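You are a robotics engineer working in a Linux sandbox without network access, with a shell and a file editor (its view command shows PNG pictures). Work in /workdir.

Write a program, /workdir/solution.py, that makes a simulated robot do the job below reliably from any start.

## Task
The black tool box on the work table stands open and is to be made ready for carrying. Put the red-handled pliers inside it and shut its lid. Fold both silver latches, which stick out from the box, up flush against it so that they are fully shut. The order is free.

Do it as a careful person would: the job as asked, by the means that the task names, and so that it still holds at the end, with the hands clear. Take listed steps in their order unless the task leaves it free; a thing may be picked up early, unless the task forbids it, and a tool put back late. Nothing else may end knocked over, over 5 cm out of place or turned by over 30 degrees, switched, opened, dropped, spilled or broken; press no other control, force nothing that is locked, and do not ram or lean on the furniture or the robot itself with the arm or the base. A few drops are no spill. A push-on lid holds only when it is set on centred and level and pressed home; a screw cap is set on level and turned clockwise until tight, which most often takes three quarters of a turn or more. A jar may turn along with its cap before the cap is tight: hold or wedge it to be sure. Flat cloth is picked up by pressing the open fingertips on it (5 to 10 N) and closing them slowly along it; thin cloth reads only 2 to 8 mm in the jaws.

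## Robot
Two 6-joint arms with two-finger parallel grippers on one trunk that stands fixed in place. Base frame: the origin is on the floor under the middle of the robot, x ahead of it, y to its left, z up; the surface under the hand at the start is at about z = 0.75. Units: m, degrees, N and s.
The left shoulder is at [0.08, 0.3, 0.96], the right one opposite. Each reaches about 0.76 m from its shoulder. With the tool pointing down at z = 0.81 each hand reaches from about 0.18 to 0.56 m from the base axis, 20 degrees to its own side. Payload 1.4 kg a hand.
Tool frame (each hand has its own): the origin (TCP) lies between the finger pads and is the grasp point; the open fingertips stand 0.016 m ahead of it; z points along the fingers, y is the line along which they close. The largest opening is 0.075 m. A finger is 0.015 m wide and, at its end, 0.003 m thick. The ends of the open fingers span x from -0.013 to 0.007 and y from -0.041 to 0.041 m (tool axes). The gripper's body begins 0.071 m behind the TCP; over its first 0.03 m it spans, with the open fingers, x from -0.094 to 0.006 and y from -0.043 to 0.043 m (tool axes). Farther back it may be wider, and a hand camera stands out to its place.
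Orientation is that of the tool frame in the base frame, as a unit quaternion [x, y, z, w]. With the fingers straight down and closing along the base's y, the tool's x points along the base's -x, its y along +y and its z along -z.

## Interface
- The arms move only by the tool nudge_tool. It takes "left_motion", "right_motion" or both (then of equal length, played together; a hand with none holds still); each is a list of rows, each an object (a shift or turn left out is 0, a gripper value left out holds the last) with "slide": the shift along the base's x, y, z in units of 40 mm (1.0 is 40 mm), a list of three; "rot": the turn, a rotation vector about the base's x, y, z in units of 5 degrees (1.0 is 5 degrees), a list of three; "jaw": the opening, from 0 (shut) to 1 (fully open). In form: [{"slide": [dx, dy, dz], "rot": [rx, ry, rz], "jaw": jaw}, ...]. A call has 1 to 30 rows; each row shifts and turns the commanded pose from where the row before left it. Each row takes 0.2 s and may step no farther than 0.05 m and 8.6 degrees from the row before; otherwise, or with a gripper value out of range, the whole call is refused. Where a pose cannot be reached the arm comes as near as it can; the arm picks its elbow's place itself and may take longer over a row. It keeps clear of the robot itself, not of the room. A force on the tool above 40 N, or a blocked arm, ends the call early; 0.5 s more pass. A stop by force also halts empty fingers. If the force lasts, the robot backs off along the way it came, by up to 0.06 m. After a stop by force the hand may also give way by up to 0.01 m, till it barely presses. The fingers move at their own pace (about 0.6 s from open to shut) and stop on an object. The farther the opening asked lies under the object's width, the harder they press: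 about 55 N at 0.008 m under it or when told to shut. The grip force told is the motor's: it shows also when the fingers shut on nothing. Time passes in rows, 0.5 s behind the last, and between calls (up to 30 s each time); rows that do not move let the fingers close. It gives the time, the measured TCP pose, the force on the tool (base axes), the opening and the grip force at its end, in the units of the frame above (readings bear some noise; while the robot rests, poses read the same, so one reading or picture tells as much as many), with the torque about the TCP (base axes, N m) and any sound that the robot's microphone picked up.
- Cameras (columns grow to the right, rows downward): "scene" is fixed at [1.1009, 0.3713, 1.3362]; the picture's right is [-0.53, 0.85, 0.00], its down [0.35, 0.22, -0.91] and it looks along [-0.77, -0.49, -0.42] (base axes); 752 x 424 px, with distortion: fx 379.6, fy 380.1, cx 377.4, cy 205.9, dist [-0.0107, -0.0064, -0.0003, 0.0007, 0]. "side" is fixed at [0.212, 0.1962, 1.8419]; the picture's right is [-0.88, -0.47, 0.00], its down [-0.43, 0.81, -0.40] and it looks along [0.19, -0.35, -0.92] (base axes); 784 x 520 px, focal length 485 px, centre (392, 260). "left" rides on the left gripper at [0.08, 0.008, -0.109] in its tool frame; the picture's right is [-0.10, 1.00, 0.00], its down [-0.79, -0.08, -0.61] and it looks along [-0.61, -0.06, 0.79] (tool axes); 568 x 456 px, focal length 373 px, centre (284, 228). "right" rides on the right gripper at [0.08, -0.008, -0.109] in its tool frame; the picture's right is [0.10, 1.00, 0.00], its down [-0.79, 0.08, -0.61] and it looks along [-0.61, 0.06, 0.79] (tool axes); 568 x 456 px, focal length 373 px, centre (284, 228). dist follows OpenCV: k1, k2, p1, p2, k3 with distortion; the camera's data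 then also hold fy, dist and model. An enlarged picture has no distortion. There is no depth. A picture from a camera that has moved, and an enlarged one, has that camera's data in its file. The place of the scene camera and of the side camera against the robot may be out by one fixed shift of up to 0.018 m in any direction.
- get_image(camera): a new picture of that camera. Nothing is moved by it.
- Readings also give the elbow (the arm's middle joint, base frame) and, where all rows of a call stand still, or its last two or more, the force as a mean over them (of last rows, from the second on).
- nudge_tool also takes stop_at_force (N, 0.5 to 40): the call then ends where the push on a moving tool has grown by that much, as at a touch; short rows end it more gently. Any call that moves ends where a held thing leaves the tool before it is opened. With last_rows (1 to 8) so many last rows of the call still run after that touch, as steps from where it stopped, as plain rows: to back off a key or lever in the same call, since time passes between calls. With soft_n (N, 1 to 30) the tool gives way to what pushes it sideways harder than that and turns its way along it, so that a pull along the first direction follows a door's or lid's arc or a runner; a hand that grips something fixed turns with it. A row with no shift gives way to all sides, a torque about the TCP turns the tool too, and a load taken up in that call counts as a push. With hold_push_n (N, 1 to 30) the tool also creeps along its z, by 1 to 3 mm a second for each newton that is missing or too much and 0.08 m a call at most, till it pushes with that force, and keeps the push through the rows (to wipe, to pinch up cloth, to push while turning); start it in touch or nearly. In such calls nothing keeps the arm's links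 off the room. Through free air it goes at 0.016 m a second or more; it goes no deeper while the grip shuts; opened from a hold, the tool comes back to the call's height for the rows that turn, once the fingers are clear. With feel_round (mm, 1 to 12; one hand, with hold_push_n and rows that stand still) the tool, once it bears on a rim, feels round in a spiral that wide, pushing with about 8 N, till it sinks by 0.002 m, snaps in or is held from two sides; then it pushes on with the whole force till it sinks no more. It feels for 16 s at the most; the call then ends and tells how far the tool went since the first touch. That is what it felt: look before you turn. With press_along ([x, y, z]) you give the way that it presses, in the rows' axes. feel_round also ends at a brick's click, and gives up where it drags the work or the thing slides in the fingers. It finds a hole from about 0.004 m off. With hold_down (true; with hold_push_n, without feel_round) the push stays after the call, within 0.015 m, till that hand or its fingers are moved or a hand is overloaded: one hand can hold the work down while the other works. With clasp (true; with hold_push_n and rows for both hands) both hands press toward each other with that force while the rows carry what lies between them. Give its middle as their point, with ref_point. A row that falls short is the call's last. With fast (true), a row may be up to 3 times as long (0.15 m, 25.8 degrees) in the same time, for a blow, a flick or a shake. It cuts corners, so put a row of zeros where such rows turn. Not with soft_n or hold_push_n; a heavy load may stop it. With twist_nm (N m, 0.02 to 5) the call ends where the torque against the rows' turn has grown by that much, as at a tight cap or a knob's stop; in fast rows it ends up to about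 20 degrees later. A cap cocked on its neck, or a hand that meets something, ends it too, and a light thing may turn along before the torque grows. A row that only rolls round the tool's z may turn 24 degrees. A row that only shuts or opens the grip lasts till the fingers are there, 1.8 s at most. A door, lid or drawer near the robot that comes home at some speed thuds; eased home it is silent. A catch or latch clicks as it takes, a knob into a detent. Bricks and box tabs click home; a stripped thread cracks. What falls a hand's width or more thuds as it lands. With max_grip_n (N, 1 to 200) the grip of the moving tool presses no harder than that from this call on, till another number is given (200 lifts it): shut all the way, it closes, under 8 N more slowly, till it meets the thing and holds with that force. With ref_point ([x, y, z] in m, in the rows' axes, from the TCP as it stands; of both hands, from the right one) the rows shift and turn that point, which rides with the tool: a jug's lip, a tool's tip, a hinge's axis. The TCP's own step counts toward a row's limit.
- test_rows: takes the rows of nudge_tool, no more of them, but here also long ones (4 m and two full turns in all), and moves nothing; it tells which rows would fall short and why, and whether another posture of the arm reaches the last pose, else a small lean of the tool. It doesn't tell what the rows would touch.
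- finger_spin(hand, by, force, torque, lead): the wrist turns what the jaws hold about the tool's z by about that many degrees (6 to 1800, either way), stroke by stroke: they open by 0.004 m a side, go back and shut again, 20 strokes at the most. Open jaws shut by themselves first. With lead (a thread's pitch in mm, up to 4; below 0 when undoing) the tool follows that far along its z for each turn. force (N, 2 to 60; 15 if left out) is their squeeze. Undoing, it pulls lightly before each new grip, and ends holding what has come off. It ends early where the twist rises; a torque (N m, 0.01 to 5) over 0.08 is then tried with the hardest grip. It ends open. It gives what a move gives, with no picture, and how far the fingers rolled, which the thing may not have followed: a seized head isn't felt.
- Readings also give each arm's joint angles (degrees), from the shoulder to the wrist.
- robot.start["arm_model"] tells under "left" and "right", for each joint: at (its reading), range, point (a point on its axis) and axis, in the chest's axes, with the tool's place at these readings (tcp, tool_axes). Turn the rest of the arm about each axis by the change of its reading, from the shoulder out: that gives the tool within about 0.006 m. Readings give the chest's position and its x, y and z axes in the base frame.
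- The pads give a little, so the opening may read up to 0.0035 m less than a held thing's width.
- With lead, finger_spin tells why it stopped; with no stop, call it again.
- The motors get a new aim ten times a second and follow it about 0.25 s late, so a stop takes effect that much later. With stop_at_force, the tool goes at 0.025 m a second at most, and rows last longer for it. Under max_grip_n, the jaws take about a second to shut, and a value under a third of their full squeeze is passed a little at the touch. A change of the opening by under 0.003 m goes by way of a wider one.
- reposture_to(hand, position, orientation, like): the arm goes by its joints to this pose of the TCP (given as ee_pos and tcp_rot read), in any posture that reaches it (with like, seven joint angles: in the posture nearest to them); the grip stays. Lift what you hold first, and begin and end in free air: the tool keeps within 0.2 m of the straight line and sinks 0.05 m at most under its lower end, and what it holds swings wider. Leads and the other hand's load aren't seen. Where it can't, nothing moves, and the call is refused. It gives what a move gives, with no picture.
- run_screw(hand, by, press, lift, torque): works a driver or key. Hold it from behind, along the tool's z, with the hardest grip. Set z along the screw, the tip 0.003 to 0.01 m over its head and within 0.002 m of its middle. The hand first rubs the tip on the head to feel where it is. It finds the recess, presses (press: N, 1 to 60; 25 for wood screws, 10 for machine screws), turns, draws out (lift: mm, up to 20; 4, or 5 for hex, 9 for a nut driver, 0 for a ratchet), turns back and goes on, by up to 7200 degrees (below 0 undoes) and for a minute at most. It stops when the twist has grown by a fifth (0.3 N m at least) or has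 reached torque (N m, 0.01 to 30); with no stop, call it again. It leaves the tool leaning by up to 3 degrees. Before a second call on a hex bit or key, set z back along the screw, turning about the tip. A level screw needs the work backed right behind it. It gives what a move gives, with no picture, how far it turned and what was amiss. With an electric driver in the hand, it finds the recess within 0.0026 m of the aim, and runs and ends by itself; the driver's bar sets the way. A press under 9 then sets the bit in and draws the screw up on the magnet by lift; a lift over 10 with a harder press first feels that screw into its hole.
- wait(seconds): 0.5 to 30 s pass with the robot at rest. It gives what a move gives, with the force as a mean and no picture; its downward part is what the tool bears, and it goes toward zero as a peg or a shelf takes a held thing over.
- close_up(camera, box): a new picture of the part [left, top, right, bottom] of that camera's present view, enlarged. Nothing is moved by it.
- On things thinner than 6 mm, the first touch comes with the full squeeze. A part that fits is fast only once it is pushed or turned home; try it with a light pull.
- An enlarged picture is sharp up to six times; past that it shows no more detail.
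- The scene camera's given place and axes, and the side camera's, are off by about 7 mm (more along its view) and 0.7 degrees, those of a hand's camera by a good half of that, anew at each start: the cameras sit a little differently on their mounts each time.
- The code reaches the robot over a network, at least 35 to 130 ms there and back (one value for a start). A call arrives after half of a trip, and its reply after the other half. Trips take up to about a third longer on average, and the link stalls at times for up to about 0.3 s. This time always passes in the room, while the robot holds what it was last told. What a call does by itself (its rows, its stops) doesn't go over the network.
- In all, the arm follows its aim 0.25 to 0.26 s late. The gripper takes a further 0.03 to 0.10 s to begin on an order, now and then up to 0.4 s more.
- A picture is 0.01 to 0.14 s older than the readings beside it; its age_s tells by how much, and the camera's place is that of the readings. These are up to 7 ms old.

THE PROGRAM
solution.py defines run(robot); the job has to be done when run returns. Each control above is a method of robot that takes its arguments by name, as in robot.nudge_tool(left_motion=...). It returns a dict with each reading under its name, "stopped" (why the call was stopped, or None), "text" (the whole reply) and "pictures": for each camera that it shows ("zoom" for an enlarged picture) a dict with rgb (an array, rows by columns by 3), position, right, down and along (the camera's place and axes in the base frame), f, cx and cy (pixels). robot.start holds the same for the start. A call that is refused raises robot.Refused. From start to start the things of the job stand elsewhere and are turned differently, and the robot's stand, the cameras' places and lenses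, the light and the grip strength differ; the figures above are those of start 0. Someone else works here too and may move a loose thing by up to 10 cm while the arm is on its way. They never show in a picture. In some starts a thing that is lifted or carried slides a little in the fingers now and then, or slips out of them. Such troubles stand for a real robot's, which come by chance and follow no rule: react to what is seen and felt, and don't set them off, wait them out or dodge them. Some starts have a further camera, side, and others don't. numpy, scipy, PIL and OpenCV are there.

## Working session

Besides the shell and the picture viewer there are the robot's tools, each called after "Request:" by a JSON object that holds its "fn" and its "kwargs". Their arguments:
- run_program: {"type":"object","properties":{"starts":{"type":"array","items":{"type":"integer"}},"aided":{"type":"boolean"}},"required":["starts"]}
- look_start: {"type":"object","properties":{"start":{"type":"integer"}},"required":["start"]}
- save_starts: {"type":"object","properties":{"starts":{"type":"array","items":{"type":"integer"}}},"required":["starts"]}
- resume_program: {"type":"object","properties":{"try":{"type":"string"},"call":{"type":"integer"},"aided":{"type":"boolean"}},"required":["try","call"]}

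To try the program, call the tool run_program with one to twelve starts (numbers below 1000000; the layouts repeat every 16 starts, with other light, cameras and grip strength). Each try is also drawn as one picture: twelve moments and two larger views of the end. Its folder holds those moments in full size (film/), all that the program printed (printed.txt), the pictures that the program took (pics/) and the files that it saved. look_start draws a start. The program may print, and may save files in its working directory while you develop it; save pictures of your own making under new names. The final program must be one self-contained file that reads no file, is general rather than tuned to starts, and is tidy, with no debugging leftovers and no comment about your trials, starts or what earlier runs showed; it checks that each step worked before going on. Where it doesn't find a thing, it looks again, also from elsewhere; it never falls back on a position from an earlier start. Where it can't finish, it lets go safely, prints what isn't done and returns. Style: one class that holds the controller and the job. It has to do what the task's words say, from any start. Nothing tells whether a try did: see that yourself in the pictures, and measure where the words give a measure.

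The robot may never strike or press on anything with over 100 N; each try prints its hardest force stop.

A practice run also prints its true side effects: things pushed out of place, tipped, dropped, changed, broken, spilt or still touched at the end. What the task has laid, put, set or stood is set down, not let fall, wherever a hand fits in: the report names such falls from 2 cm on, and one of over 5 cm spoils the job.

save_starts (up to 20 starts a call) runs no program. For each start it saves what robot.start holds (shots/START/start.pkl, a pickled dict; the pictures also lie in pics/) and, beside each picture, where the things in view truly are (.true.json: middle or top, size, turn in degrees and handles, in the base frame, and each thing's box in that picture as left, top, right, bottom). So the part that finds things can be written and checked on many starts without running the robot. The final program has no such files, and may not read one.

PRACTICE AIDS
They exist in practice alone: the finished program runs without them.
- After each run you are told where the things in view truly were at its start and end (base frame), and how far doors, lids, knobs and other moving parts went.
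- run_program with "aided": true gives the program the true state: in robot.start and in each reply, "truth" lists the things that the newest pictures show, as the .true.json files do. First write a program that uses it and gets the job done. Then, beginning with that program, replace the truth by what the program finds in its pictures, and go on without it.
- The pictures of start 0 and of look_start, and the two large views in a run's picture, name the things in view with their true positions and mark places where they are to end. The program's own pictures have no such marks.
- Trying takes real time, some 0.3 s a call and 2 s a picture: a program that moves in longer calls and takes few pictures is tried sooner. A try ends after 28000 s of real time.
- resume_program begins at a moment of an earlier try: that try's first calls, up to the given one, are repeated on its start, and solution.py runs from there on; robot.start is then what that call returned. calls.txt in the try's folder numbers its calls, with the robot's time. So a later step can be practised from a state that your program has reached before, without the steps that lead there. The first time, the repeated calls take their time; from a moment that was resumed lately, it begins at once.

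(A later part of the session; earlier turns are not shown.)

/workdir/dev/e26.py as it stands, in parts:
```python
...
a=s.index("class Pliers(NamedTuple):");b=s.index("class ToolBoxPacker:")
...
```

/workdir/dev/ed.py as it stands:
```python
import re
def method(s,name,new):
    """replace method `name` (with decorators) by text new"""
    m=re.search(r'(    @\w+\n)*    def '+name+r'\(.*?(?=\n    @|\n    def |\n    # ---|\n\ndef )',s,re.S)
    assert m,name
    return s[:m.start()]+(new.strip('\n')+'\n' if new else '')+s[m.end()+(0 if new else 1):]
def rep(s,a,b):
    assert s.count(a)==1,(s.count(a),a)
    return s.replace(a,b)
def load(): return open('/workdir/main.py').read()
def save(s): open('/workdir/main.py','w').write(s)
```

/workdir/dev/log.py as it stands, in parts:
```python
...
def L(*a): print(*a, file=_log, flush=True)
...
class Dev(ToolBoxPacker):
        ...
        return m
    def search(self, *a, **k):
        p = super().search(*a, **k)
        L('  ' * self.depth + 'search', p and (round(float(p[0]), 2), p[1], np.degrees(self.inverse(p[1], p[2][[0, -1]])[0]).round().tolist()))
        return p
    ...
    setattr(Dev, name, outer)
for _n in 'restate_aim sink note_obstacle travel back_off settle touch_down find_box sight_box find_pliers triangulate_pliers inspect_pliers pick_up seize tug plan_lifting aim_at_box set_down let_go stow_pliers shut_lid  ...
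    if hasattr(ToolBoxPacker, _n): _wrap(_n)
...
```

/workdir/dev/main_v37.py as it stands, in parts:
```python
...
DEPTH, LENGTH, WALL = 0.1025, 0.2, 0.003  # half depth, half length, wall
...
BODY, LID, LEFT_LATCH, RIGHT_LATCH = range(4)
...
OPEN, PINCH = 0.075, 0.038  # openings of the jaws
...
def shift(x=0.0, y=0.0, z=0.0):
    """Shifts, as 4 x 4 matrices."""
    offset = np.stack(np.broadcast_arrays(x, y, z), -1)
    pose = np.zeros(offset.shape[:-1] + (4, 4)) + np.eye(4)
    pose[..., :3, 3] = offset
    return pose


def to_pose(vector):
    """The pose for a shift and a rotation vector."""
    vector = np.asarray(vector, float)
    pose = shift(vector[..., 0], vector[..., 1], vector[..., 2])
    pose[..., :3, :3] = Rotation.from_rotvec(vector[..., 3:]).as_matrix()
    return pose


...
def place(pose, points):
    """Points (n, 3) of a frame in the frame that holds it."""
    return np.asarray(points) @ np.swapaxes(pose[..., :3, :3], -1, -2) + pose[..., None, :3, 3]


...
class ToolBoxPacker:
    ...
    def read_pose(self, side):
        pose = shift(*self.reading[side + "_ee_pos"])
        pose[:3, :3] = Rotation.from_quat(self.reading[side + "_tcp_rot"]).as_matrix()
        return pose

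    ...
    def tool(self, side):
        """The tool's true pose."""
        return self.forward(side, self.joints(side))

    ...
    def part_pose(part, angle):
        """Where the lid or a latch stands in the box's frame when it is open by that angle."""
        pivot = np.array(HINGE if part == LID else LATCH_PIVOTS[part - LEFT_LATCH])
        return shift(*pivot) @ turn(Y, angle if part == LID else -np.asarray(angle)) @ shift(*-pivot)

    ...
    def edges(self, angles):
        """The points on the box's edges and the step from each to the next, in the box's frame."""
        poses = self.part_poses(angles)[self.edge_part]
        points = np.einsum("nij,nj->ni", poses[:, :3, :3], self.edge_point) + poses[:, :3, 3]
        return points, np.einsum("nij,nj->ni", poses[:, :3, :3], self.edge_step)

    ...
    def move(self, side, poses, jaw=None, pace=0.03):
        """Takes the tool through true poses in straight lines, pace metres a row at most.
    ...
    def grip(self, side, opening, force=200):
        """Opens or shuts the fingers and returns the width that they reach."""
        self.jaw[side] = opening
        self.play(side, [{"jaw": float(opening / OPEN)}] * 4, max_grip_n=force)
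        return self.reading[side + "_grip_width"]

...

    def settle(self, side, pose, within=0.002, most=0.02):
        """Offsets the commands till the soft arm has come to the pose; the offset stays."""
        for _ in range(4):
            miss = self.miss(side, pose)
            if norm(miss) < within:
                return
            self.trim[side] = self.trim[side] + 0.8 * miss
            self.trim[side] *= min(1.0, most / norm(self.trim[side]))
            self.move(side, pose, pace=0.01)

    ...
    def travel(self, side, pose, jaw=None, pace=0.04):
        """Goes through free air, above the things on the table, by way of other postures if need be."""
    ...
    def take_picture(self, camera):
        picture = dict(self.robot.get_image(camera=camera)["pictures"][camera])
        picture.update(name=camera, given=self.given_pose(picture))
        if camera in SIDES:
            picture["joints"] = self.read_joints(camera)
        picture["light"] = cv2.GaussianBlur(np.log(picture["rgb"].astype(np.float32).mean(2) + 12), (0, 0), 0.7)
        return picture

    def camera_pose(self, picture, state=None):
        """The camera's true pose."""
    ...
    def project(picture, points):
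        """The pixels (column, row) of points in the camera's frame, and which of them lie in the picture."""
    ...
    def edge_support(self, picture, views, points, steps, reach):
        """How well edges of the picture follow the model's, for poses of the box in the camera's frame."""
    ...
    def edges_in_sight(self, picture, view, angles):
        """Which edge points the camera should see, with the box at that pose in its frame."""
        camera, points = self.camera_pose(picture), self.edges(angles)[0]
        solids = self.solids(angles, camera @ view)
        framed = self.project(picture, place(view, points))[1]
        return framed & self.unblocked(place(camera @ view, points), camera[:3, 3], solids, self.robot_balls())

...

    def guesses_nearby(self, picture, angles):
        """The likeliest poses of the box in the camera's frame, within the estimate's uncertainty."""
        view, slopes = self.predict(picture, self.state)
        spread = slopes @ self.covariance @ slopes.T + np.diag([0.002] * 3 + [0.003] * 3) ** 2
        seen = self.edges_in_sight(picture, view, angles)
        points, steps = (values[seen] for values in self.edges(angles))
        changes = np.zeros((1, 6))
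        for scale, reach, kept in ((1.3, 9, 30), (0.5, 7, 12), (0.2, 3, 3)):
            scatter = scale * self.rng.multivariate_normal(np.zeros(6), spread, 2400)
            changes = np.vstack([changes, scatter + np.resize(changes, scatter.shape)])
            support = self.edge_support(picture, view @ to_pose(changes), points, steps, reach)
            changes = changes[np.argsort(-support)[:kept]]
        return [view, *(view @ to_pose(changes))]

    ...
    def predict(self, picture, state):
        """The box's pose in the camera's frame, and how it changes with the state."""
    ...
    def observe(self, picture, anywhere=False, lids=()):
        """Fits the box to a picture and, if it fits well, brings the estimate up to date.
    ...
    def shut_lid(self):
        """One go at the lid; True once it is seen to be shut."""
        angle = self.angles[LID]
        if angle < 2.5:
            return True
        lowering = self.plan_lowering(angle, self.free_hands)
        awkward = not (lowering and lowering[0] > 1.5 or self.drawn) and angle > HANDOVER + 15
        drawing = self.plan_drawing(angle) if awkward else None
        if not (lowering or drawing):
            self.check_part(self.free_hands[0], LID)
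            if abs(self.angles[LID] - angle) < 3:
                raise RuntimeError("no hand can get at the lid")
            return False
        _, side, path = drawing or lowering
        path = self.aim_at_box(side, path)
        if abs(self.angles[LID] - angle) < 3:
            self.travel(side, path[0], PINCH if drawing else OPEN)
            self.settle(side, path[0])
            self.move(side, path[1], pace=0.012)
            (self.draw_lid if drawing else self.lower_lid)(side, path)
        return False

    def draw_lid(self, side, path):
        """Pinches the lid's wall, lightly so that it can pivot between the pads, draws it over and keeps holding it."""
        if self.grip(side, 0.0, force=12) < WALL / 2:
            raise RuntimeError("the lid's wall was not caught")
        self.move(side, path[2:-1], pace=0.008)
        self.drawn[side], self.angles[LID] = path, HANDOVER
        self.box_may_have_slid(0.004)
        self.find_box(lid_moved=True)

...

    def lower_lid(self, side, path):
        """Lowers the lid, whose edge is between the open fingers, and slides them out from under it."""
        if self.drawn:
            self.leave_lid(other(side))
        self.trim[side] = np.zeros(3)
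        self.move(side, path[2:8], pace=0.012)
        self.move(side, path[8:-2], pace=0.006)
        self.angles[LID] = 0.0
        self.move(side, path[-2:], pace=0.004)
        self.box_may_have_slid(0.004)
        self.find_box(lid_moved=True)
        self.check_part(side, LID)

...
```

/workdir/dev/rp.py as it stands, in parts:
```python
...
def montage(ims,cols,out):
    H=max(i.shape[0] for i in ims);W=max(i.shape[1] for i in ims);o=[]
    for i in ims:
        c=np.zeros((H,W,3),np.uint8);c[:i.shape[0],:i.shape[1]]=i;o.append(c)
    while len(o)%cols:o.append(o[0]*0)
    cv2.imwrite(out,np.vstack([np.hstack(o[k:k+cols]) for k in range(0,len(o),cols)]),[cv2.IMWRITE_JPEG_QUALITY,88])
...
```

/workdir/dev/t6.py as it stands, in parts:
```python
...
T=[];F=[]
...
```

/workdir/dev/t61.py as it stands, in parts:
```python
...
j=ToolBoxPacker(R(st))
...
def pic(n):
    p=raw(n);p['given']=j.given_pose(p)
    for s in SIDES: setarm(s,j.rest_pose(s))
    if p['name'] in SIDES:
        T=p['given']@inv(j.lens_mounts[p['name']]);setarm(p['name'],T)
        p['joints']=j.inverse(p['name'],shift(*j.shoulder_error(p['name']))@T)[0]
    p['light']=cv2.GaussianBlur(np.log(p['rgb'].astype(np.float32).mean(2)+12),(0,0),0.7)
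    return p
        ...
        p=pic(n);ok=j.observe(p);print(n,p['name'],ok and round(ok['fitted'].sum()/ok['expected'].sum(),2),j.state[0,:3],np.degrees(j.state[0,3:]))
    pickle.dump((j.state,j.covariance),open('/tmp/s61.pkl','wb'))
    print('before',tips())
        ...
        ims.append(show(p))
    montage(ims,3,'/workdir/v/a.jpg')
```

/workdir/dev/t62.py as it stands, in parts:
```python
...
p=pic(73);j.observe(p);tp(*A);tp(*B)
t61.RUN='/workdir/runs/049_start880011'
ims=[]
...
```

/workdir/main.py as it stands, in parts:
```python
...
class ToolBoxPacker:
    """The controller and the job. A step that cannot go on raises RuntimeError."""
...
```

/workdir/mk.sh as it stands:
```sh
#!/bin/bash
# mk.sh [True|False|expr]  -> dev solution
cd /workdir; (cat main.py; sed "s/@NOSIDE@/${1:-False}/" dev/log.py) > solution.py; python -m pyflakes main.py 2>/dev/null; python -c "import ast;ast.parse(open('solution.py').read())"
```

```bash
cd /workdir/dev && cat > e38.py <<'EOF'
from ed import *
s=open('/workdir/dev/main_v37.py').read()
s=method(s,'guesses_nearby','''
    def align(self, picture, view, spread, points, steps):
        """The three changes of a view, within its spread, with which the picture's edges best follow the model's."""
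        changes = np.zeros((1, 6))
        for scale, reach, kept in ((1.3, 9, 30), (0.5, 7, 12), (0.2, 3, 3)):
            scatter = scale * self.rng.multivariate_normal(np.zeros(6), spread, 2400)
            changes = np.vstack([changes, scatter + np.resize(changes, scatter.shape)])
            support = self.edge_support(picture, view @ to_pose(changes), points, steps, reach)
            changes = changes[np.argsort(-support)[:kept]]
        return changes

    def guesses_nearby(self, picture, angles):
        """The likeliest poses of the box in the camera's frame, within the estimate's uncertainty."""
        view, slopes = self.predict(picture, self.state)
        spread = slopes @ self.covariance @ slopes.T + np.diag([0.002] * 3 + [0.003] * 3) ** 2
        seen = self.edges_in_sight(picture, view, angles)
        points, steps = (values[seen] for values in self.edges(angles))
        return [view, *(view @ to_pose(self.align(picture, view, spread, points, steps)))]
''')
s=rep(s,'''            self.travel(side, path[0], PINCH if drawing else OPEN)
            self.settle(side, path[0])
            self.move(side, path[1], pace=0.012)
''','''            self.travel(side, path[0], PINCH if drawing else OPEN)
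            self.settle(side, path[0])
''')
s=rep(s,'''        if self.grip(side, 0.0, force=12) < WALL / 2:
''','''        self.move(side, path[1], pace=0.012)
        if self.grip(side, 0.0, force=12) < WALL / 2:
''')
s=rep(s,'''    def lower_lid(self, side, path):
        """Lowers the lid, whose edge is between the open fingers, and slides them out from under it."""
''','''    def lid_offset(self, picture, spot):
        """How far the lid lies off across its plane at a spot, by a close look; zero if the picture does not tell."""
        lid = self.box @ self.part_pose(LID, self.angles[LID])
        spot, camera = place(inv(lid), [spot])[0], inv(self.camera_pose(picture))
        outer = (self.edge_part == LID) & (abs(self.edge_point[:, :Z]) > (DEPTH - WALL / 2, LENGTH - WALL / 2)).any(1)
        seen = outer & (norm(self.edge_point - spot, axis=1) < 0.13)
        seen &= self.edges_in_sight(picture, camera @ self.box, self.angles)
        view, points, steps = camera @ lid @ shift(*spot), self.edge_point[seen] - spot, self.edge_step[seen]
        change = self.align(picture, view, np.diag([0.006] * 3 + [0.015] * 3) ** 2, points, steps)[0]
        support = self.edge_support(picture, view @ to_pose(change), points, steps, 3)
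        return lid[:3, Z] * (change[Z] if support > 2.4 * max(len(points), 8) else 0.0)

    def straddle_lid(self, side, path):
        """Centres the open fingers on the lid's edge and takes them over it in short steps, unless one meets it."""
        offset = self.lid_offset(self.take_picture(side), path[:2, :3, 3].mean(0))
        start, end = shift(*offset) @ path[:2]
        self.settle(side, start)
        usual = max(self.lag(side), 0.006)
        for pose in np.linspace(start, end, 7)[1:]:
            self.move(side, pose, pace=0.014)
            if self.lag(side) > usual + 0.012:
                self.move(side, start, pace=0.012)
                raise RuntimeError("a finger has met the lid's edge")

    def lower_lid(self, side, path):
        """Takes the lid's edge between the open fingers, lowers it and slides them out from under it."""
        self.straddle_lid(side, path)
''')
s=rep(s,'''    def settle(self''','''    def lag(self, side):
        """How far the tool is from its command."""
        return norm((self.aim[side] - self.read_pose(side))[:3, 3])

    def settle(self''')
save(s)
EOF
python e38.py && cat > t63.py <<'EOF'
from t61 import *
import t61
j.state,j.covariance=pickle.load(open('/tmp/s61.pkl','rb'));j.box_found=True
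j.last_look['right']=pic(12)['joints']
j.observe(pic(73))
t61.RUN='/workdir/runs/049_start880011'
p=pic(76);T=j.tool('right');spot=T[:3,3]+0.039*T[:3,2]
al=j.align;ims=[]
def align(picture,view,spread,points,steps):
    c=al(picture,view,spread,points,steps)
    print(len(points),j.edge_support(picture,view@to_pose(c),points,steps,3)/len(points),c[:,2]*1000,c[0]*1000)
    im=picture['rgb'][:,:,::-1].copy()
    for v,col in ((view,(0,0,255)),(view@to_pose(c[0]),(0,255,0))):
        for u in j.project(picture,place(v,points))[0]: cv2.circle(im,(int(u[0]+.5),int(u[1]+.5)),2,col,-1)
    ims.append(im)
    return c
j.align=align
for k in range(6):
    t=time.time();print(j.lid_offset(p,spot),time.time()-t)
montage(ims,3,'/workdir/v/a.jpg')
EOF
export OMP_NUM_THREADS=1; python t63.py
```

```text
16 [5.534 5.53  5.523] [-8.403 -8.367 -8.389] [-15.196  -4.293  -8.403  -9.92    6.106  -4.023]
[-0.006  0.006  0.002] 0.7259800434112549
16 [5.529 5.525 5.523] [-8.349 -8.36  -8.449] [-15.692  -3.921  -8.349  -7.337   1.238  -5.383]
[-0.006  0.006  0.002] 0.018212318420410156
16 [5.528 5.522 5.52 ] [-8.472 -8.629 -8.644] [-16.804  -4.352  -8.472 -10.851   0.94  -45.459]
[-0.006  0.006  0.002] 0.018340349197387695
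16 [5.537 5.527 5.503] [-8.544 -8.517 -9.153] [-14.64   -4.514  -8.544  -9.584  -1.129   5.377]
[-0.006  0.006  0.002] 0.01800847053527832
16 [5.513 5.5   5.5  ] [-8.591 -8.702 -8.458] [-14.585  -5.106  -8.591  22.763   8.444 -21.8  ]
[-0.006  0.006  0.002] 0.01797962188720703
16 [5.527 5.519 5.515] [-8.3   -8.688 -8.231] [-15.443  -4.899  -8.3    -7.536   0.009 -16.938]
[-0.006  0.006  0.002] 0.017967939376831055
```

View /workdir/v/a.jpg

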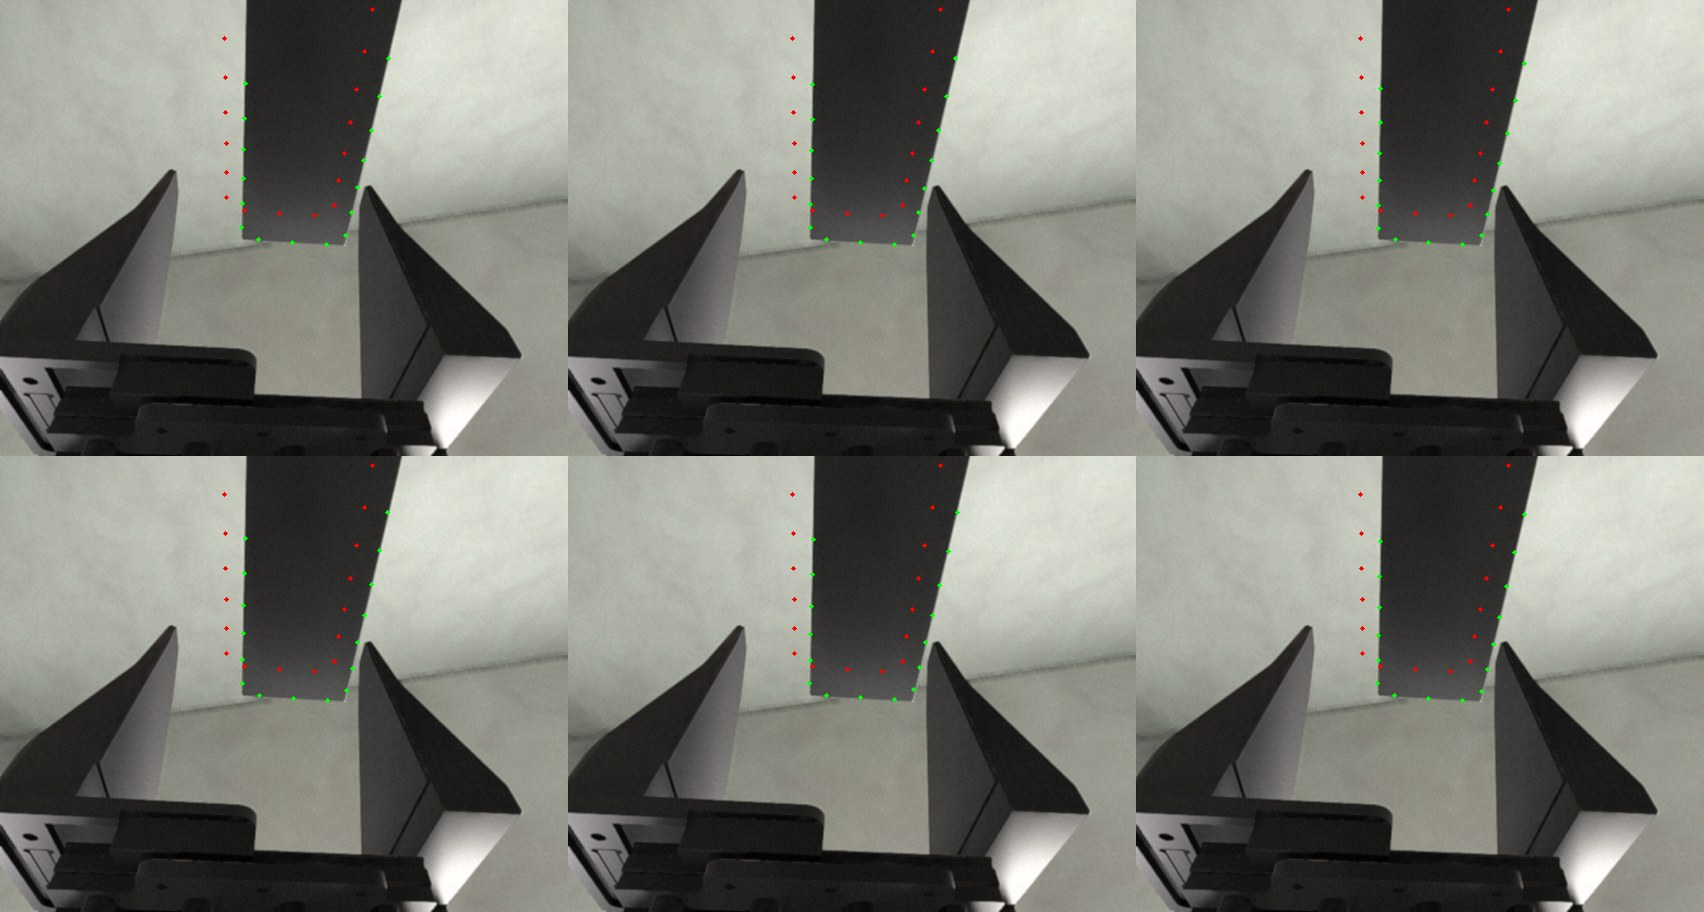

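```bash
cd /workdir/dev && python - <<'EOF'
from ed import *
s=load()
s=rep(s,'''        self.settle(side, start)
        usual''','''        self.move(side, start, pace=0.01)
        self.settle(side, start)
        usual''')
save(s)
l=open('log.py').read()
if 'lid_offset' not in l:
    l=l.replace('''    def search(self, *a, **k):''','''    def lid_offset(self, picture, spot):
        def align(picture, view, spread, points, steps):
            c = ToolBoxPacker.align(self, picture, view, spread, points, steps)
            sup = self.edge_support(picture, view @ to_pose(c[0]), points, steps, 3)
            L('  ' * self.depth + f"CLOSE n {len(points)} support {sup / max(1, len(points)):.2f} change {c[0] * 1000} z {c[:, 2] * 1000}")
            im = picture['rgb'][:, :, ::-1].copy()
            for v, col in ((view, (0, 0, 255)), (view @ to_pose(c[0]), (0, 255, 0))):
                for u in self.project(picture, place(v, points))[0]: cv2.circle(im, (int(u[0] + .5), int(u[1] + .5)), 2, col, -1)
            cv2.imwrite(f'close{len(self.shots)}.png', im)
            return c
        self.align = align
        try: return super().lid_offset(picture, spot)
        finally: del self.align
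    def search(self, *a, **k):''').replace('lower_lid fold_latch','straddle_lid lower_lid fold_latch')
    open('log.py','w').write(l)
EOF
cd /workdir && awk 'length>120' main.py; cp main.py dev/main_v38.py; ./mk.sh "__import__('random').SystemRandom().random() < 0.35"; grep -n "NO_SIDE =" solution.py
```

```text
1701:NO_SIDE = __import__('random').SystemRandom().random() < 0.35
```

Request:
{"fn": "run_program", "kwargs": {"starts": [880011,3000,3001,3002,3003,3004,3006,3007,3014,3015]}}

```text
start 880011: the program ran to its end; ended at 492 s after 225 calls; force stops 1, the hardest at 40 N; side effects: none; picture: runs/050_start880011/film.png
truly, at the start (base frame, m): pliers middle [0.239, -0.085, 0.758], turned 3.0 degrees; tool box top [0.552, 0.07, 0.76], turned -135.0 degrees; tool box lid middle [0.672, -0.059, 0.975], turned to 105.0 degrees (shut 0.0, open 105.0); left catch middle [0.536, 0.236, 0.841], turned to 100.0 degrees (shut 0.0, open 100.0); right catch middle [0.381, 0.081, 0.835], turned to 100.0 degrees (shut 0.0, open 100.0); screw middle [0.551, -0.316, 0.821], turned -135.0 degrees; chair seat middle [0.467, -0.492, 0.79], turned -135.0 degrees; screw middle [0.643, -0.192, 0.769], turned 156.0 degrees; tool box middle [0.55, 0.069, 0.82], turned -135.0 degrees; screw middle [0.661, -0.197, 0.771], turned -19.0 degrees; screw middle [0.67, -0.206, 0.77], turned -131.0 degrees; screw middle [0.688, -0.225, 0.769], turned 87.0 degrees; screw middle [0.679, -0.2, 0.771], turned -158.0 degrees; screw middle [0.673, -0.181, 0.767], turned 75.0 degrees; screw middle [0.701, -0.237, 0.766], turned 21.0 degrees; screw middle [0.68, -0.172, 0.766], turned -104.0 degrees
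truly, at the end (base frame, m): tool box lid middle [0.544, 0.073, 0.921], turned to -0.0 degrees (shut 0.0, open 105.0); left catch middle [0.542, 0.231, 0.872], turned to 0.0 degrees (shut 0.0, open 100.0); right catch middle [0.387, 0.075, 0.869], turned to 0.0 degrees (shut 0.0, open 100.0); chair seat middle [0.467, -0.492, 0.79], turned -135.0 degrees; flat screwdriver middle [0.266, -0.679, 0.764], turned -39.0 degrees; screw middle [0.551, -0.316, 0.821], turned -135.0 degrees; screw middle [0.639, -0.404, 0.821], turned -135.0 degrees; tension knob middle [0.089, -0.78, 0.846], turned to 720.0 degrees (shut 0.0, open 2160.0); gas lift column middle [0.15, -0.834, 1.078], slid to 0.1 (shut 0.0, open 0.1); rocking housing middle [0.13, -0.816, 0.809], turned to -0.0 degrees (shut 0.0, open 12.0)
truly, parts that move: tool box lid turns from 0 (shut) to 105 (open) degrees: 105 at the start, -0 to 105 on the way, -0 at the end; left catch turns from 0 (shut) to 100 (open) degrees: 100 at the start, -0 to 100 on the way, 0 at the end; right catch turns from 0 (shut) to 100 (open) degrees: 100 at the start, 0 to 100 on the way, 0 at the end; gas lift column slides from 0 (shut) to 100 (open) mm: 100 at the start, 100 to 100 on the way, 100 at the end; tension knob turns from 0 (shut) to 2160 (open) degrees: 720 at the start, 720 to 720 on the way, 720 at the end; rocking housing turns from 0 (shut) to 12 (open) degrees: -0 at the start, -0 to -0 on the way, -0 at the end
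Trying again: the pliers have moved.
Trying again: right hand: stopped in row 1 (right hand): the force on the tool passed its limit at 40 N (the readings are from after the stop); the commanded pose is now the measured one.
Done: the pliers are in the box, and its lid and both latches are shut.
t 492.2 cpu 224

start 3000: the program ran to its end; ended at 276 s after 118 calls; force stops 0; side effects: none; picture: runs/050_start3000/film.png
truly, at the start (base frame, m): pliers middle [0.39, -0.197, 0.758], turned -108.0 degrees; tool box top [0.658, 0.034, 0.76], turned -135.0 degrees; tool box lid middle [0.778, -0.095, 0.975], turned to 105.0 degrees (shut 0.0, open 105.0); left catch middle [0.642, 0.201, 0.841], turned to 100.0 degrees (shut 0.0, open 100.0); right catch middle [0.487, 0.045, 0.835], turned to 100.0 degrees (shut 0.0, open 100.0); screw middle [0.573, -0.256, 0.821], turned -135.0 degrees; chair seat middle [0.573, -0.527, 0.79], turned -135.0 degrees; tool box middle [0.656, 0.033, 0.82], turned -135.0 degrees; flat screwdriver middle [0.372, -0.714, 0.764], turned -39.0 degrees; cross-head screwdriver middle [0.718, -0.153, 0.764], turned -140.0 degrees; screw tray middle [0.806, -0.242, 0.77], turned -135.0 degrees
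truly, at the end (base frame, m): tool box lid middle [0.653, 0.036, 0.921], turned to -0.0 degrees (shut 0.0, open 105.0); left catch middle [0.648, 0.194, 0.872], turned to 0.1 degrees (shut 0.0, open 100.0); right catch middle [0.496, 0.036, 0.869], turned to 0.0 degrees (shut 0.0, open 100.0); flat screwdriver middle [0.372, -0.714, 0.764], turned -39.0 degrees; chair seat middle [0.573, -0.527, 0.79], turned -135.0 degrees; screw middle [0.573, -0.256, 0.821], turned -135.0 degrees; tension knob middle [0.195, -0.815, 0.846], turned to 720.0 degrees (shut 0.0, open 2160.0); gas lift column middle [0.256, -0.869, 1.078], slid to 0.1 (shut 0.0, open 0.1); screw middle [0.658, -0.351, 0.821], turned -135.0 degrees; rocking housing middle [0.236, -0.852, 0.809], turned to -0.0 degrees (shut 0.0, open 12.0)
truly, parts that move: tool box lid turns from 0 (shut) to 105 (open) degrees: 105 at the start, -0 to 105 on the way, -0 at the end; left catch turns from 0 (shut) to 100 (open) degrees: 100 at the start, 0.1 to 100 on the way, 0.1 at the end; right catch turns from 0 (shut) to 100 (open) degrees: 100 at the start, 0 to 100 on the way, 0 at the end; tension knob turns from 0 (shut) to 2160 (open) degrees: 720 at the start, 720 to 720 on the way, 720 at the end; gas lift column slides from 0 (shut) to 100 (open) mm: 100 at the start, 100 to 100 on the way, 100 at the end; rocking housing turns from 0 (shut) to 12 (open) degrees: -0 at the start, -0 to -0 on the way, -0 at the end
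Done: the pliers are in the box, and its lid and both latches are shut.
t 276.4 cpu 115

start 3001: the program ran to its end; ended at 379 s after 160 calls; force stops 0; side effects: none; picture: runs/050_start3001/film.png
truly, at the start (base frame, m): pliers middle [0.394, -0.191, 0.758], turned -128.0 degrees; tool box top [0.622, 0.07, 0.76], turned -135.0 degrees; tool box lid middle [0.742, -0.059, 0.975], turned to 105.0 degrees (shut 0.0, open 105.0); left catch middle [0.607, 0.236, 0.841], turned to 100.0 degrees (shut 0.0, open 100.0); right catch middle [0.452, 0.081, 0.835], turned to 100.0 degrees (shut 0.0, open 100.0); chair seat middle [0.538, -0.492, 0.79], turned -135.0 degrees; tool box middle [0.621, 0.069, 0.82], turned -135.0 degrees; screw middle [0.713, -0.192, 0.769], turned 156.0 degrees; washer middle [0.731, -0.283, 0.751], turned -135.0 degrees; screw middle [0.732, -0.197, 0.771], turned -19.0 degrees; screw middle [0.74, -0.206, 0.77], turned -131.0 degrees; flat screwdriver middle [0.336, -0.679, 0.764], turned -39.0 degrees; screw middle [0.757, -0.247, 0.766], turned -138.0 degrees; screw middle [0.744, -0.181, 0.767], turned 75.0 degrees; screw middle [0.749, -0.2, 0.771], turned -158.0 degrees; screw middle [0.758, -0.225, 0.769], turned 87.0 degrees
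truly, at the end (base frame, m): pliers middle [0.579, 0.003, 0.766], turned -115.0 degrees; tool box top [0.622, 0.069, 0.76], turned -135.0 degrees; tool box lid middle [0.615, 0.072, 0.921], turned to -0.0 degrees (shut 0.0, open 105.0); left catch middle [0.613, 0.231, 0.872], turned to 0.1 degrees (shut 0.0, open 100.0); right catch middle [0.458, 0.074, 0.869], turned to 0.0 degrees (shut 0.0, open 100.0); flat screwdriver middle [0.336, -0.679, 0.764], turned -39.0 degrees; chair seat middle [0.538, -0.492, 0.79], turned -135.0 degrees; screw middle [0.537, -0.221, 0.821], turned -135.0 degrees; screw middle [0.622, -0.316, 0.821], turned -135.0 degrees
truly, parts that move: tool box lid turns from 0 (shut) to 105 (open) degrees: 105 at the start, -0 to 105 on the way, -0 at the end; left catch turns from 0 (shut) to 100 (open) degrees: 100 at the start, 0 to 100 on the way, 0.1 at the end; right catch turns from 0 (shut) to 100 (open) degrees: 100 at the start, -0 to 100 on the way, 0 at the end; tension knob turns from 0 (shut) to 2160 (open) degrees: 720 at the start, 720 to 720 on the way, 720 at the end; rocking housing turns from 0 (shut) to 12 (open) degrees: -0 at the start, -0 to -0 on the way, -0 at the end
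Trying again: something lies too close beside the pliers.
Done: the pliers are in the box, and its lid and both latches are shut.
t 378.9 cpu 154

start 3002: the program ran to its end; ended at 285 s after 120 calls; force stops 0; side effects: none; picture: runs/050_start3002/film.png
truly, at the start (base frame, m): pliers middle [0.299, -0.111, 0.758], turned -103.0 degrees; tool box top [0.587, 0.034, 0.76], turned -135.0 degrees; tool box lid middle [0.707, -0.095, 0.975], turned to 105.0 degrees (shut 0.0, open 105.0); left catch middle [0.572, 0.201, 0.841], turned to 100.0 degrees (shut 0.0, open 100.0); right catch middle [0.417, 0.045, 0.835], turned to 100.0 degrees (shut 0.0, open 100.0); screw middle [0.502, -0.256, 0.821], turned -135.0 degrees; chair seat middle [0.502, -0.527, 0.79], turned -135.0 degrees; screw middle [0.678, -0.227, 0.769], turned 156.0 degrees; screw middle [0.684, -0.224, 0.766], turned -90.0 degrees; screw middle [0.696, -0.232, 0.771], turned -19.0 degrees; screw middle [0.705, -0.241, 0.77], turned -131.0 degrees; tool box middle [0.585, 0.033, 0.82], turned -135.0 degrees; washer middle [0.703, -0.216, 0.763], turned -75.0 degrees; screw middle [0.708, -0.216, 0.767], turned 75.0 degrees; screw middle [0.714, -0.235, 0.771], turned -158.0 degrees; screw middle [0.723, -0.26, 0.769], turned 87.0 degrees
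truly, at the end (base frame, m): pliers middle [0.558, -0.03, 0.767], turned -129.0 degrees; tool box top [0.587, 0.034, 0.76], turned -135.0 degrees; tool box lid middle [0.58, 0.037, 0.921], turned to -0.0 degrees (shut 0.0, open 105.0); left catch middle [0.577, 0.195, 0.872], turned to 0.1 degrees (shut 0.0, open 100.0); right catch middle [0.423, 0.039, 0.869], turned to 0.0 degrees (shut 0.0, open 100.0); chair seat middle [0.502, -0.527, 0.79], turned -135.0 degrees; flat screwdriver middle [0.301, -0.714, 0.764], turned -39.0 degrees; screw middle [0.502, -0.256, 0.821], turned -135.0 degrees; screw middle [0.587, -0.351, 0.821], turned -135.0 degrees; tension knob middle [0.124, -0.815, 0.846], turned to 720.0 degrees (shut 0.0, open 2160.0); gas lift column middle [0.185, -0.869, 1.078], slid to 0.1 (shut 0.0, open 0.1)
truly, parts that move: tool box lid turns from 0 (shut) to 105 (open) degrees: 105 at the start, -0 to 105 on the way, -0 at the end; left catch turns from 0 (shut) to 100 (open) degrees: 100 at the start, 0.1 to 100 on the way, 0.1 at the end; right catch turns from 0 (shut) to 100 (open) degrees: 100 at the start, 0 to 100 on the way, 0 at the end; tension knob turns from 0 (shut) to 2160 (open) degrees: 720 at the start, 720 to 720 on the way, 720 at the end; gas lift column slides from 0 (shut) to 100 (open) mm: 100 at the start, 100 to 100 on the way, 100 at the end
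Done: the pliers are in the box, and its lid and both latches are shut.
t 284.6 cpu 113

start 3003: the program ran to its end; ended at 281 s after 110 calls; force stops 0; side effects: none; picture: runs/050_start3003/film.png
truly, at the start (base frame, m): pliers middle [0.239, -0.085, 0.758], turned 3.0 degrees; tool box top [0.552, 0.07, 0.76], turned -135.0 degrees; tool box lid middle [0.672, -0.059, 0.975], turned to 105.0 degrees (shut 0.0, open 105.0); left catch middle [0.536, 0.236, 0.841], turned to 100.0 degrees (shut 0.0, open 100.0); right catch middle [0.381, 0.081, 0.835], turned to 100.0 degrees (shut 0.0, open 100.0); screw middle [0.551, -0.316, 0.821], turned -135.0 degrees; chair seat middle [0.467, -0.492, 0.79], turned -135.0 degrees; screw middle [0.643, -0.192, 0.769], turned 156.0 degrees; tool box middle [0.55, 0.069, 0.82], turned -135.0 degrees; washer middle [0.66, -0.283, 0.751], turned -135.0 degrees; screw middle [0.649, -0.189, 0.766], turned -90.0 degrees; screw middle [0.661, -0.197, 0.771], turned -19.0 degrees; screw middle [0.67, -0.206, 0.77], turned -131.0 degrees; screw middle [0.687, -0.247, 0.766], turned -138.0 degrees; screw middle [0.688, -0.225, 0.769], turned 87.0 degrees; screw middle [0.679, -0.2, 0.771], turned -158.0 degrees
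truly, at the end (base frame, m): pliers middle [0.544, 0.08, 0.767], turned -135.0 degrees; tool box top [0.551, 0.069, 0.76], turned -135.0 degrees; tool box lid middle [0.544, 0.072, 0.921], turned to -0.0 degrees (shut 0.0, open 105.0); left catch middle [0.542, 0.23, 0.872], turned to 0.1 degrees (shut 0.0, open 100.0); right catch middle [0.387, 0.074, 0.869], turned to 0.0 degrees (shut 0.0, open 100.0); chair seat middle [0.467, -0.492, 0.79], turned -135.0 degrees; flat screwdriver middle [0.266, -0.679, 0.764], turned -39.0 degrees; screw middle [0.551, -0.316, 0.821], turned -135.0 degrees; screw middle [0.639, -0.404, 0.821], turned -135.0 degrees; gas lift column middle [0.15, -0.834, 1.078], slid to 0.1 (shut 0.0, open 0.1); tension knob middle [0.089, -0.78, 0.846], turned to 720.0 degrees (shut 0.0, open 2160.0); rocking housing middle [0.13, -0.816, 0.809], turned to -0.0 degrees (shut 0.0, open 12.0)
truly, parts that move: tool box lid turns from 0 (shut) to 105 (open) degrees: 105 at the start, -0 to 105 on the way, -0 at the end; left catch turns from 0 (shut) to 100 (open) degrees: 100 at the start, 0.1 to 100 on the way, 0.1 at the end; right catch turns from 0 (shut) to 100 (open) degrees: 100 at the start, 0 to 100 on the way, 0 at the end; gas lift column slides from 0 (shut) to 100 (open) mm: 100 at the start, 100 to 100 on the way, 100 at the end; tension knob turns from 0 (shut) to 2160 (open) degrees: 720 at the start, 720 to 720 on the way, 720 at the end; rocking housing turns from 0 (shut) to 12 (open) degrees: -0 at the start, -0 to -0 on the way, -0 at the end
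Done: the pliers are in the box, and its lid and both latches are shut.
t 280.7 cpu 112

start 3004: the program ran to its end; ended at 302 s after 126 calls; force stops 0; side effects: none; picture: runs/050_start3004/film.png
truly, at the start (base frame, m): pliers middle [0.534, -0.234, 0.758], turned 90.0 degrees; tool box top [0.591, 0.139, 0.76], turned -90.0 degrees; tool box lid middle [0.767, 0.133, 0.975], turned to 105.0 degrees (shut 0.0, open 105.0); left catch middle [0.462, 0.247, 0.841], turned to 100.0 degrees (shut 0.0, open 100.0); right catch middle [0.463, 0.027, 0.835], turned to 100.0 degrees (shut 0.0, open 100.0); tool box middle [0.59, 0.137, 0.82], turned -90.0 degrees; cross-head screwdriver middle [0.766, 0.05, 0.764], turned -95.0 degrees
truly, at the end (base frame, m): pliers middle [0.631, 0.089, 0.767], turned 108.0 degrees; tool box top [0.591, 0.138, 0.76], turned -90.0 degrees; tool box lid middle [0.583, 0.136, 0.921], turned to -0.0 degrees (shut 0.0, open 105.0); left catch middle [0.47, 0.246, 0.872], turned to 0.0 degrees (shut 0.0, open 100.0); right catch middle [0.471, 0.026, 0.869], turned to 0.0 degrees (shut 0.0, open 100.0)
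truly, parts that move: tool box lid turns from 0 (shut) to 105 (open) degrees: 105 at the start, -0 to 105 on the way, -0 at the end; left catch turns from 0 (shut) to 100 (open) degrees: 100 at the start, -0 to 100 on the way, 0 at the end; right catch turns from 0 (shut) to 100 (open) degrees: 100 at the start, 0 to 100 on the way, 0 at the end
Done: the pliers are in the box, and its lid and both latches are shut.
t 302.3 cpu 105

start 3006: the program ran to its end; ended at 930 s after 392 calls; force stops 1, the hardest at 40 N; side effects: none; picture: runs/050_start3006/film.png
truly, at the start (base frame, m): pliers middle [0.27, -0.327, 0.758], turned 12.0 degrees; tool box top [0.587, -0.036, 0.76], turned -135.0 degrees; tool box lid middle [0.707, -0.165, 0.975], turned to 105.0 degrees (shut 0.0, open 105.0); left catch middle [0.572, 0.13, 0.841], turned to 100.0 degrees (shut 0.0, open 100.0); right catch middle [0.417, -0.025, 0.835], turned to 100.0 degrees (shut 0.0, open 100.0); screw middle [0.502, -0.327, 0.821], turned -135.0 degrees; screw middle [0.678, -0.298, 0.769], turned 156.0 degrees; screw middle [0.684, -0.295, 0.766], turned -90.0 degrees; screw middle [0.693, -0.305, 0.766], turned 174.0 degrees; screw middle [0.696, -0.303, 0.771], turned -19.0 degrees; chair seat middle [0.502, -0.598, 0.79], turned -135.0 degrees; screw middle [0.705, -0.312, 0.77], turned -131.0 degrees; washer middle [0.703, -0.286, 0.763], turned -75.0 degrees; screw middle [0.708, -0.287, 0.767], turned 75.0 degrees; tool box middle [0.585, -0.037, 0.82], turned -135.0 degrees; screw middle [0.71, -0.266, 0.766], turned 48.0 degrees
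truly, at the end (base frame, m): tool box lid middle [0.576, -0.038, 0.92], turned to -0.0 degrees (shut 0.0, open 105.0); left catch middle [0.569, 0.12, 0.871], turned to 0.0 degrees (shut 0.0, open 100.0); right catch middle [0.419, -0.04, 0.868], turned to 0.0 degrees (shut 0.0, open 100.0); screw middle [0.502, -0.327, 0.821], turned -135.0 degrees; chair seat middle [0.502, -0.598, 0.79], turned -135.0 degrees; screw middle [0.587, -0.422, 0.821], turned -135.0 degrees; flat screwdriver middle [0.301, -0.785, 0.764], turned -39.0 degrees; screw middle [0.674, -0.51, 0.821], turned -135.0 degrees
truly, parts that move: tool box lid turns from 0 (shut) to 105 (open) degrees: 105 at the start, -0 to 105 on the way, -0 at the end; left catch turns from 0 (shut) to 100 (open) degrees: 100 at the start, -0 to 100 on the way, 0 at the end; right catch turns from 0 (shut) to 100 (open) degrees: 100 at the start, 0 to 100 on the way, 0 at the end
Trying again: something lies too close beside the pliers.
Trying again: right hand: stopped in row 1 (right hand): the force on the tool passed its limit at 40 N (the readings are from after the stop); the commanded pose is now the measured one.
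Trying again: the pliers are no longer where they were.
Trying again: the pliers are no longer where they were.
Trying again: the pliers are no longer where they were.
Trying again: the pliers are no longer where they were.
Trying again: the pliers are no longer where they were.
Trying again: the pliers are no longer where they were.
Trying again: the pliers are no longer where they were.
Trying again: the pliers are no longer where they were.
Done: the pliers are in the box, and its lid and both latches are shut.
t 929.5 cpu 456

start 3007: the program ran to its end; ended at 268 s after 111 calls; force stops 0; side effects: none; picture: runs/050_start3007/film.png
truly, at the start (base frame, m): pliers middle [0.293, -0.112, 0.758], turned -75.0 degrees; tool box top [0.622, -0.001, 0.76], turned -135.0 degrees; tool box lid middle [0.742, -0.13, 0.975], turned to 105.0 degrees (shut 0.0, open 105.0); left catch middle [0.607, 0.166, 0.841], turned to 100.0 degrees (shut 0.0, open 100.0); right catch middle [0.452, 0.01, 0.835], turned to 100.0 degrees (shut 0.0, open 100.0); screw middle [0.537, -0.292, 0.821], turned -135.0 degrees; chair seat middle [0.538, -0.563, 0.79], turned -135.0 degrees; screw middle [0.713, -0.263, 0.769], turned 156.0 degrees; screw middle [0.719, -0.26, 0.766], turned -90.0 degrees; screw middle [0.732, -0.267, 0.771], turned -19.0 degrees; screw middle [0.74, -0.276, 0.77], turned -131.0 degrees; washer middle [0.738, -0.251, 0.763], turned -75.0 degrees; screw middle [0.744, -0.252, 0.767], turned 75.0 degrees; screw middle [0.746, -0.231, 0.766], turned 48.0 degrees; screw middle [0.751, -0.242, 0.766], turned -104.0 degrees; tool box middle [0.621, -0.002, 0.82], turned -135.0 degrees
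truly, at the end (base frame, m): tool box lid middle [0.614, -0.001, 0.921], turned to -0.0 degrees (shut 0.0, open 105.0); left catch middle [0.609, 0.157, 0.872], turned to 0.1 degrees (shut 0.0, open 100.0); right catch middle [0.457, -0.002, 0.869], turned to 0.0 degrees (shut 0.0, open 100.0); chair seat middle [0.538, -0.563, 0.79], turned -135.0 degrees; screw middle [0.537, -0.292, 0.821], turned -135.0 degrees; flat screwdriver middle [0.336, -0.749, 0.764], turned -39.0 degrees; screw middle [0.622, -0.387, 0.821], turned -135.0 degrees; tension knob middle [0.159, -0.85, 0.846], turned to 720.0 degrees (shut 0.0, open 2160.0)
truly, parts that move: tool box lid turns from 0 (shut) to 105 (open) degrees: 105 at the start, -0 to 105 on the way, -0 at the end; left catch turns from 0 (shut) to 100 (open) degrees: 100 at the start, 0.1 to 100 on the way, 0.1 at the end; right catch turns from 0 (shut) to 100 (open) degrees: 100 at the start, 0 to 100 on the way, 0 at the end; tension knob turns from 0 (shut) to 2160 (open) degrees: 720 at the start, 720 to 720 on the way, 720 at the end
Done: the pliers are in the box, and its lid and both latches are shut.
t 267.7 cpu 114

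start 3014: the program ran to its end; ended at 300 s after 117 calls; force stops 0; side effects: none; picture: runs/050_start3014/film.png
truly, at the start (base frame, m): pliers middle [0.473, -0.273, 0.758], turned 111.0 degrees; tool box top [0.591, 0.139, 0.76], turned -90.0 degrees; tool box lid middle [0.767, 0.133, 0.975], turned to 105.0 degrees (shut 0.0, open 105.0); left catch middle [0.462, 0.247, 0.841], turned to 100.0 degrees (shut 0.0, open 100.0); right catch middle [0.463, 0.027, 0.835], turned to 100.0 degrees (shut 0.0, open 100.0); tool box middle [0.59, 0.137, 0.82], turned -90.0 degrees; screw middle [0.736, -0.126, 0.821], turned -90.0 degrees; cross-head screwdriver middle [0.766, 0.05, 0.764], turned -95.0 degrees
truly, at the end (base frame, m): pliers middle [0.639, 0.082, 0.768], turned -82.0 degrees; tool box top [0.591, 0.139, 0.76], turned -90.0 degrees; tool box lid middle [0.584, 0.136, 0.921], turned to -0.0 degrees (shut 0.0, open 105.0); left catch middle [0.47, 0.246, 0.872], turned to 0.0 degrees (shut 0.0, open 100.0); right catch middle [0.471, 0.026, 0.869], turned to 0.0 degrees (shut 0.0, open 100.0)
truly, parts that move: tool box lid turns from 0 (shut) to 105 (open) degrees: 105 at the start, -0 to 105 on the way, -0 at the end; left catch turns from 0 (shut) to 100 (open) degrees: 100 at the start, -0 to 100 on the way, 0 at the end; right catch turns from 0 (shut) to 100 (open) degrees: 100 at the start, 0 to 100 on the way, 0 at the end
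Done: the pliers are in the box, and its lid and both latches are shut.
t 300.2 cpu 110

start 3015: the program ran to its end; ended at 272 s after 114 calls; force stops 0; side effects: none; picture: runs/050_start3015/film.png
truly, at the start (base frame, m): pliers middle [0.224, -0.21, 0.758], turned -155.0 degrees; tool box top [0.552, 0.07, 0.76], turned -135.0 degrees; tool box lid middle [0.672, -0.059, 0.975], turned to 105.0 degrees (shut 0.0, open 105.0); left catch middle [0.536, 0.236, 0.841], turned to 100.0 degrees (shut 0.0, open 100.0); right catch middle [0.381, 0.081, 0.835], turned to 100.0 degrees (shut 0.0, open 100.0); screw middle [0.551, -0.316, 0.821], turned -135.0 degrees; chair seat middle [0.467, -0.492, 0.79], turned -135.0 degrees; tool box middle [0.55, 0.069, 0.82], turned -135.0 degrees; screw middle [0.643, -0.192, 0.769], turned 156.0 degrees; screw middle [0.661, -0.197, 0.771], turned -19.0 degrees; screw middle [0.67, -0.206, 0.77], turned -131.0 degrees; screw middle [0.688, -0.225, 0.769], turned 87.0 degrees; screw middle [0.679, -0.2, 0.771], turned -158.0 degrees; washer middle [0.668, -0.18, 0.763], turned -75.0 degrees; screw middle [0.673, -0.181, 0.767], turned 75.0 degrees; screw middle [0.701, -0.237, 0.766], turned 21.0 degrees
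truly, at the end (base frame, m): tool box lid middle [0.545, 0.073, 0.921], turned to -0.0 degrees (shut 0.0, open 105.0); left catch middle [0.542, 0.231, 0.872], turned to 0.1 degrees (shut 0.0, open 100.0); right catch middle [0.388, 0.074, 0.869], turned to 0.0 degrees (shut 0.0, open 100.0); chair seat middle [0.467, -0.492, 0.79], turned -135.0 degrees; flat screwdriver middle [0.266, -0.679, 0.764], turned -39.0 degrees; screw middle [0.551, -0.316, 0.821], turned -135.0 degrees; gas lift column middle [0.15, -0.834, 1.078], slid to 0.1 (shut 0.0, open 0.1); screw middle [0.639, -0.404, 0.821], turned -135.0 degrees; tension knob middle [0.089, -0.78, 0.846], turned to 720.0 degrees (shut 0.0, open 2160.0); rocking housing middle [0.13, -0.816, 0.809], turned to -0.0 degrees (shut 0.0, open 12.0)
truly, parts that move: tool box lid turns from 0 (shut) to 105 (open) degrees: 105 at the start, -0 to 105 on the way, -0 at the end; left catch turns from 0 (shut) to 100 (open) degrees: 100 at the start, 0.1 to 100 on the way, 0.1 at the end; right catch turns from 0 (shut) to 100 (open) degrees: 100 at the start, 0 to 100 on the way, 0 at the end; gas lift column slides from 0 (shut) to 100 (open) mm: 100 at the start, 100 to 100 on the way, 100 at the end; tension knob turns from 0 (shut) to 2160 (open) degrees: 720 at the start, 720 to 720 on the way, 720 at the end; rocking housing turns from 0 (shut) to 12 (open) degrees: -0 at the start, -0 to -0 on the way, -0 at the end
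Done: the pliers are in the box, and its lid and both latches are shut.
t 272.2 cpu 118
```

```bash
cd /workdir && cp dev/main_v37.py solution.py; grep -H CLOSE runs/050_*/log.txt | sed 's/  */ /g'
```

```text
runs/050_start3000/log.txt: CLOSE n 16 support 5.53 change [ -8.434 7.014 0.593 -15.93 4.633 -10.856] z [ 0.593 -0.002 0.381]
runs/050_start3001/log.txt: CLOSE n 16 support 5.53 change [-7.569 2.792 0.743 -0.71 -8.019 -7.486] z [0.743 0.433 0.37 ]
runs/050_start3002/log.txt: CLOSE n 15 support 5.56 change [-4.947 10.425 -4.295 12.674 -1.391 10.003] z [-4.295 -3.648 -4.189]
runs/050_start3003/log.txt: CLOSE n 15 support 5.54 change [-5.99 11.332 0.668 13.235 -9.01 17.295] z [0.668 0.405 0.597]
runs/050_start3004/log.txt: CLOSE n 16 support 5.42 change [-0.089 7.478 -0.149 25.675 0.474 33.212] z [-0.149 -0.122 0.031]
runs/050_start3006/log.txt: CLOSE n 18 support 5.48 change [ -5.728 5.682 -1.218 3.987 -1.524 -14.265] z [-1.218 -1.549 -1.349]
runs/050_start3007/log.txt: CLOSE n 15 support 5.52 change [ -2.528 6.13 -2.034 22.119 -0.649 -23.491] z [-2.034 -1.785 -1.437]
runs/050_start3014/log.txt: CLOSE n 16 support 5.39 change [-2.499 2.902 -0.296 -0.256 -4.831 10.214] z [-0.296 -0.376 -0.5 ]
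runs/050_start3015/log.txt: CLOSE n 16 support 5.58 change [ -5.835 6.71 1.228 -0.963 -5.494 -22.931] z [1.228 1.138 1.35 ]
runs/050_start880011/log.txt: CLOSE n 16 support 5.56 change [ -8.258 6.051 2.045 -22.121 -12.501 10.158] z [2.045 2.171 1.626]
```

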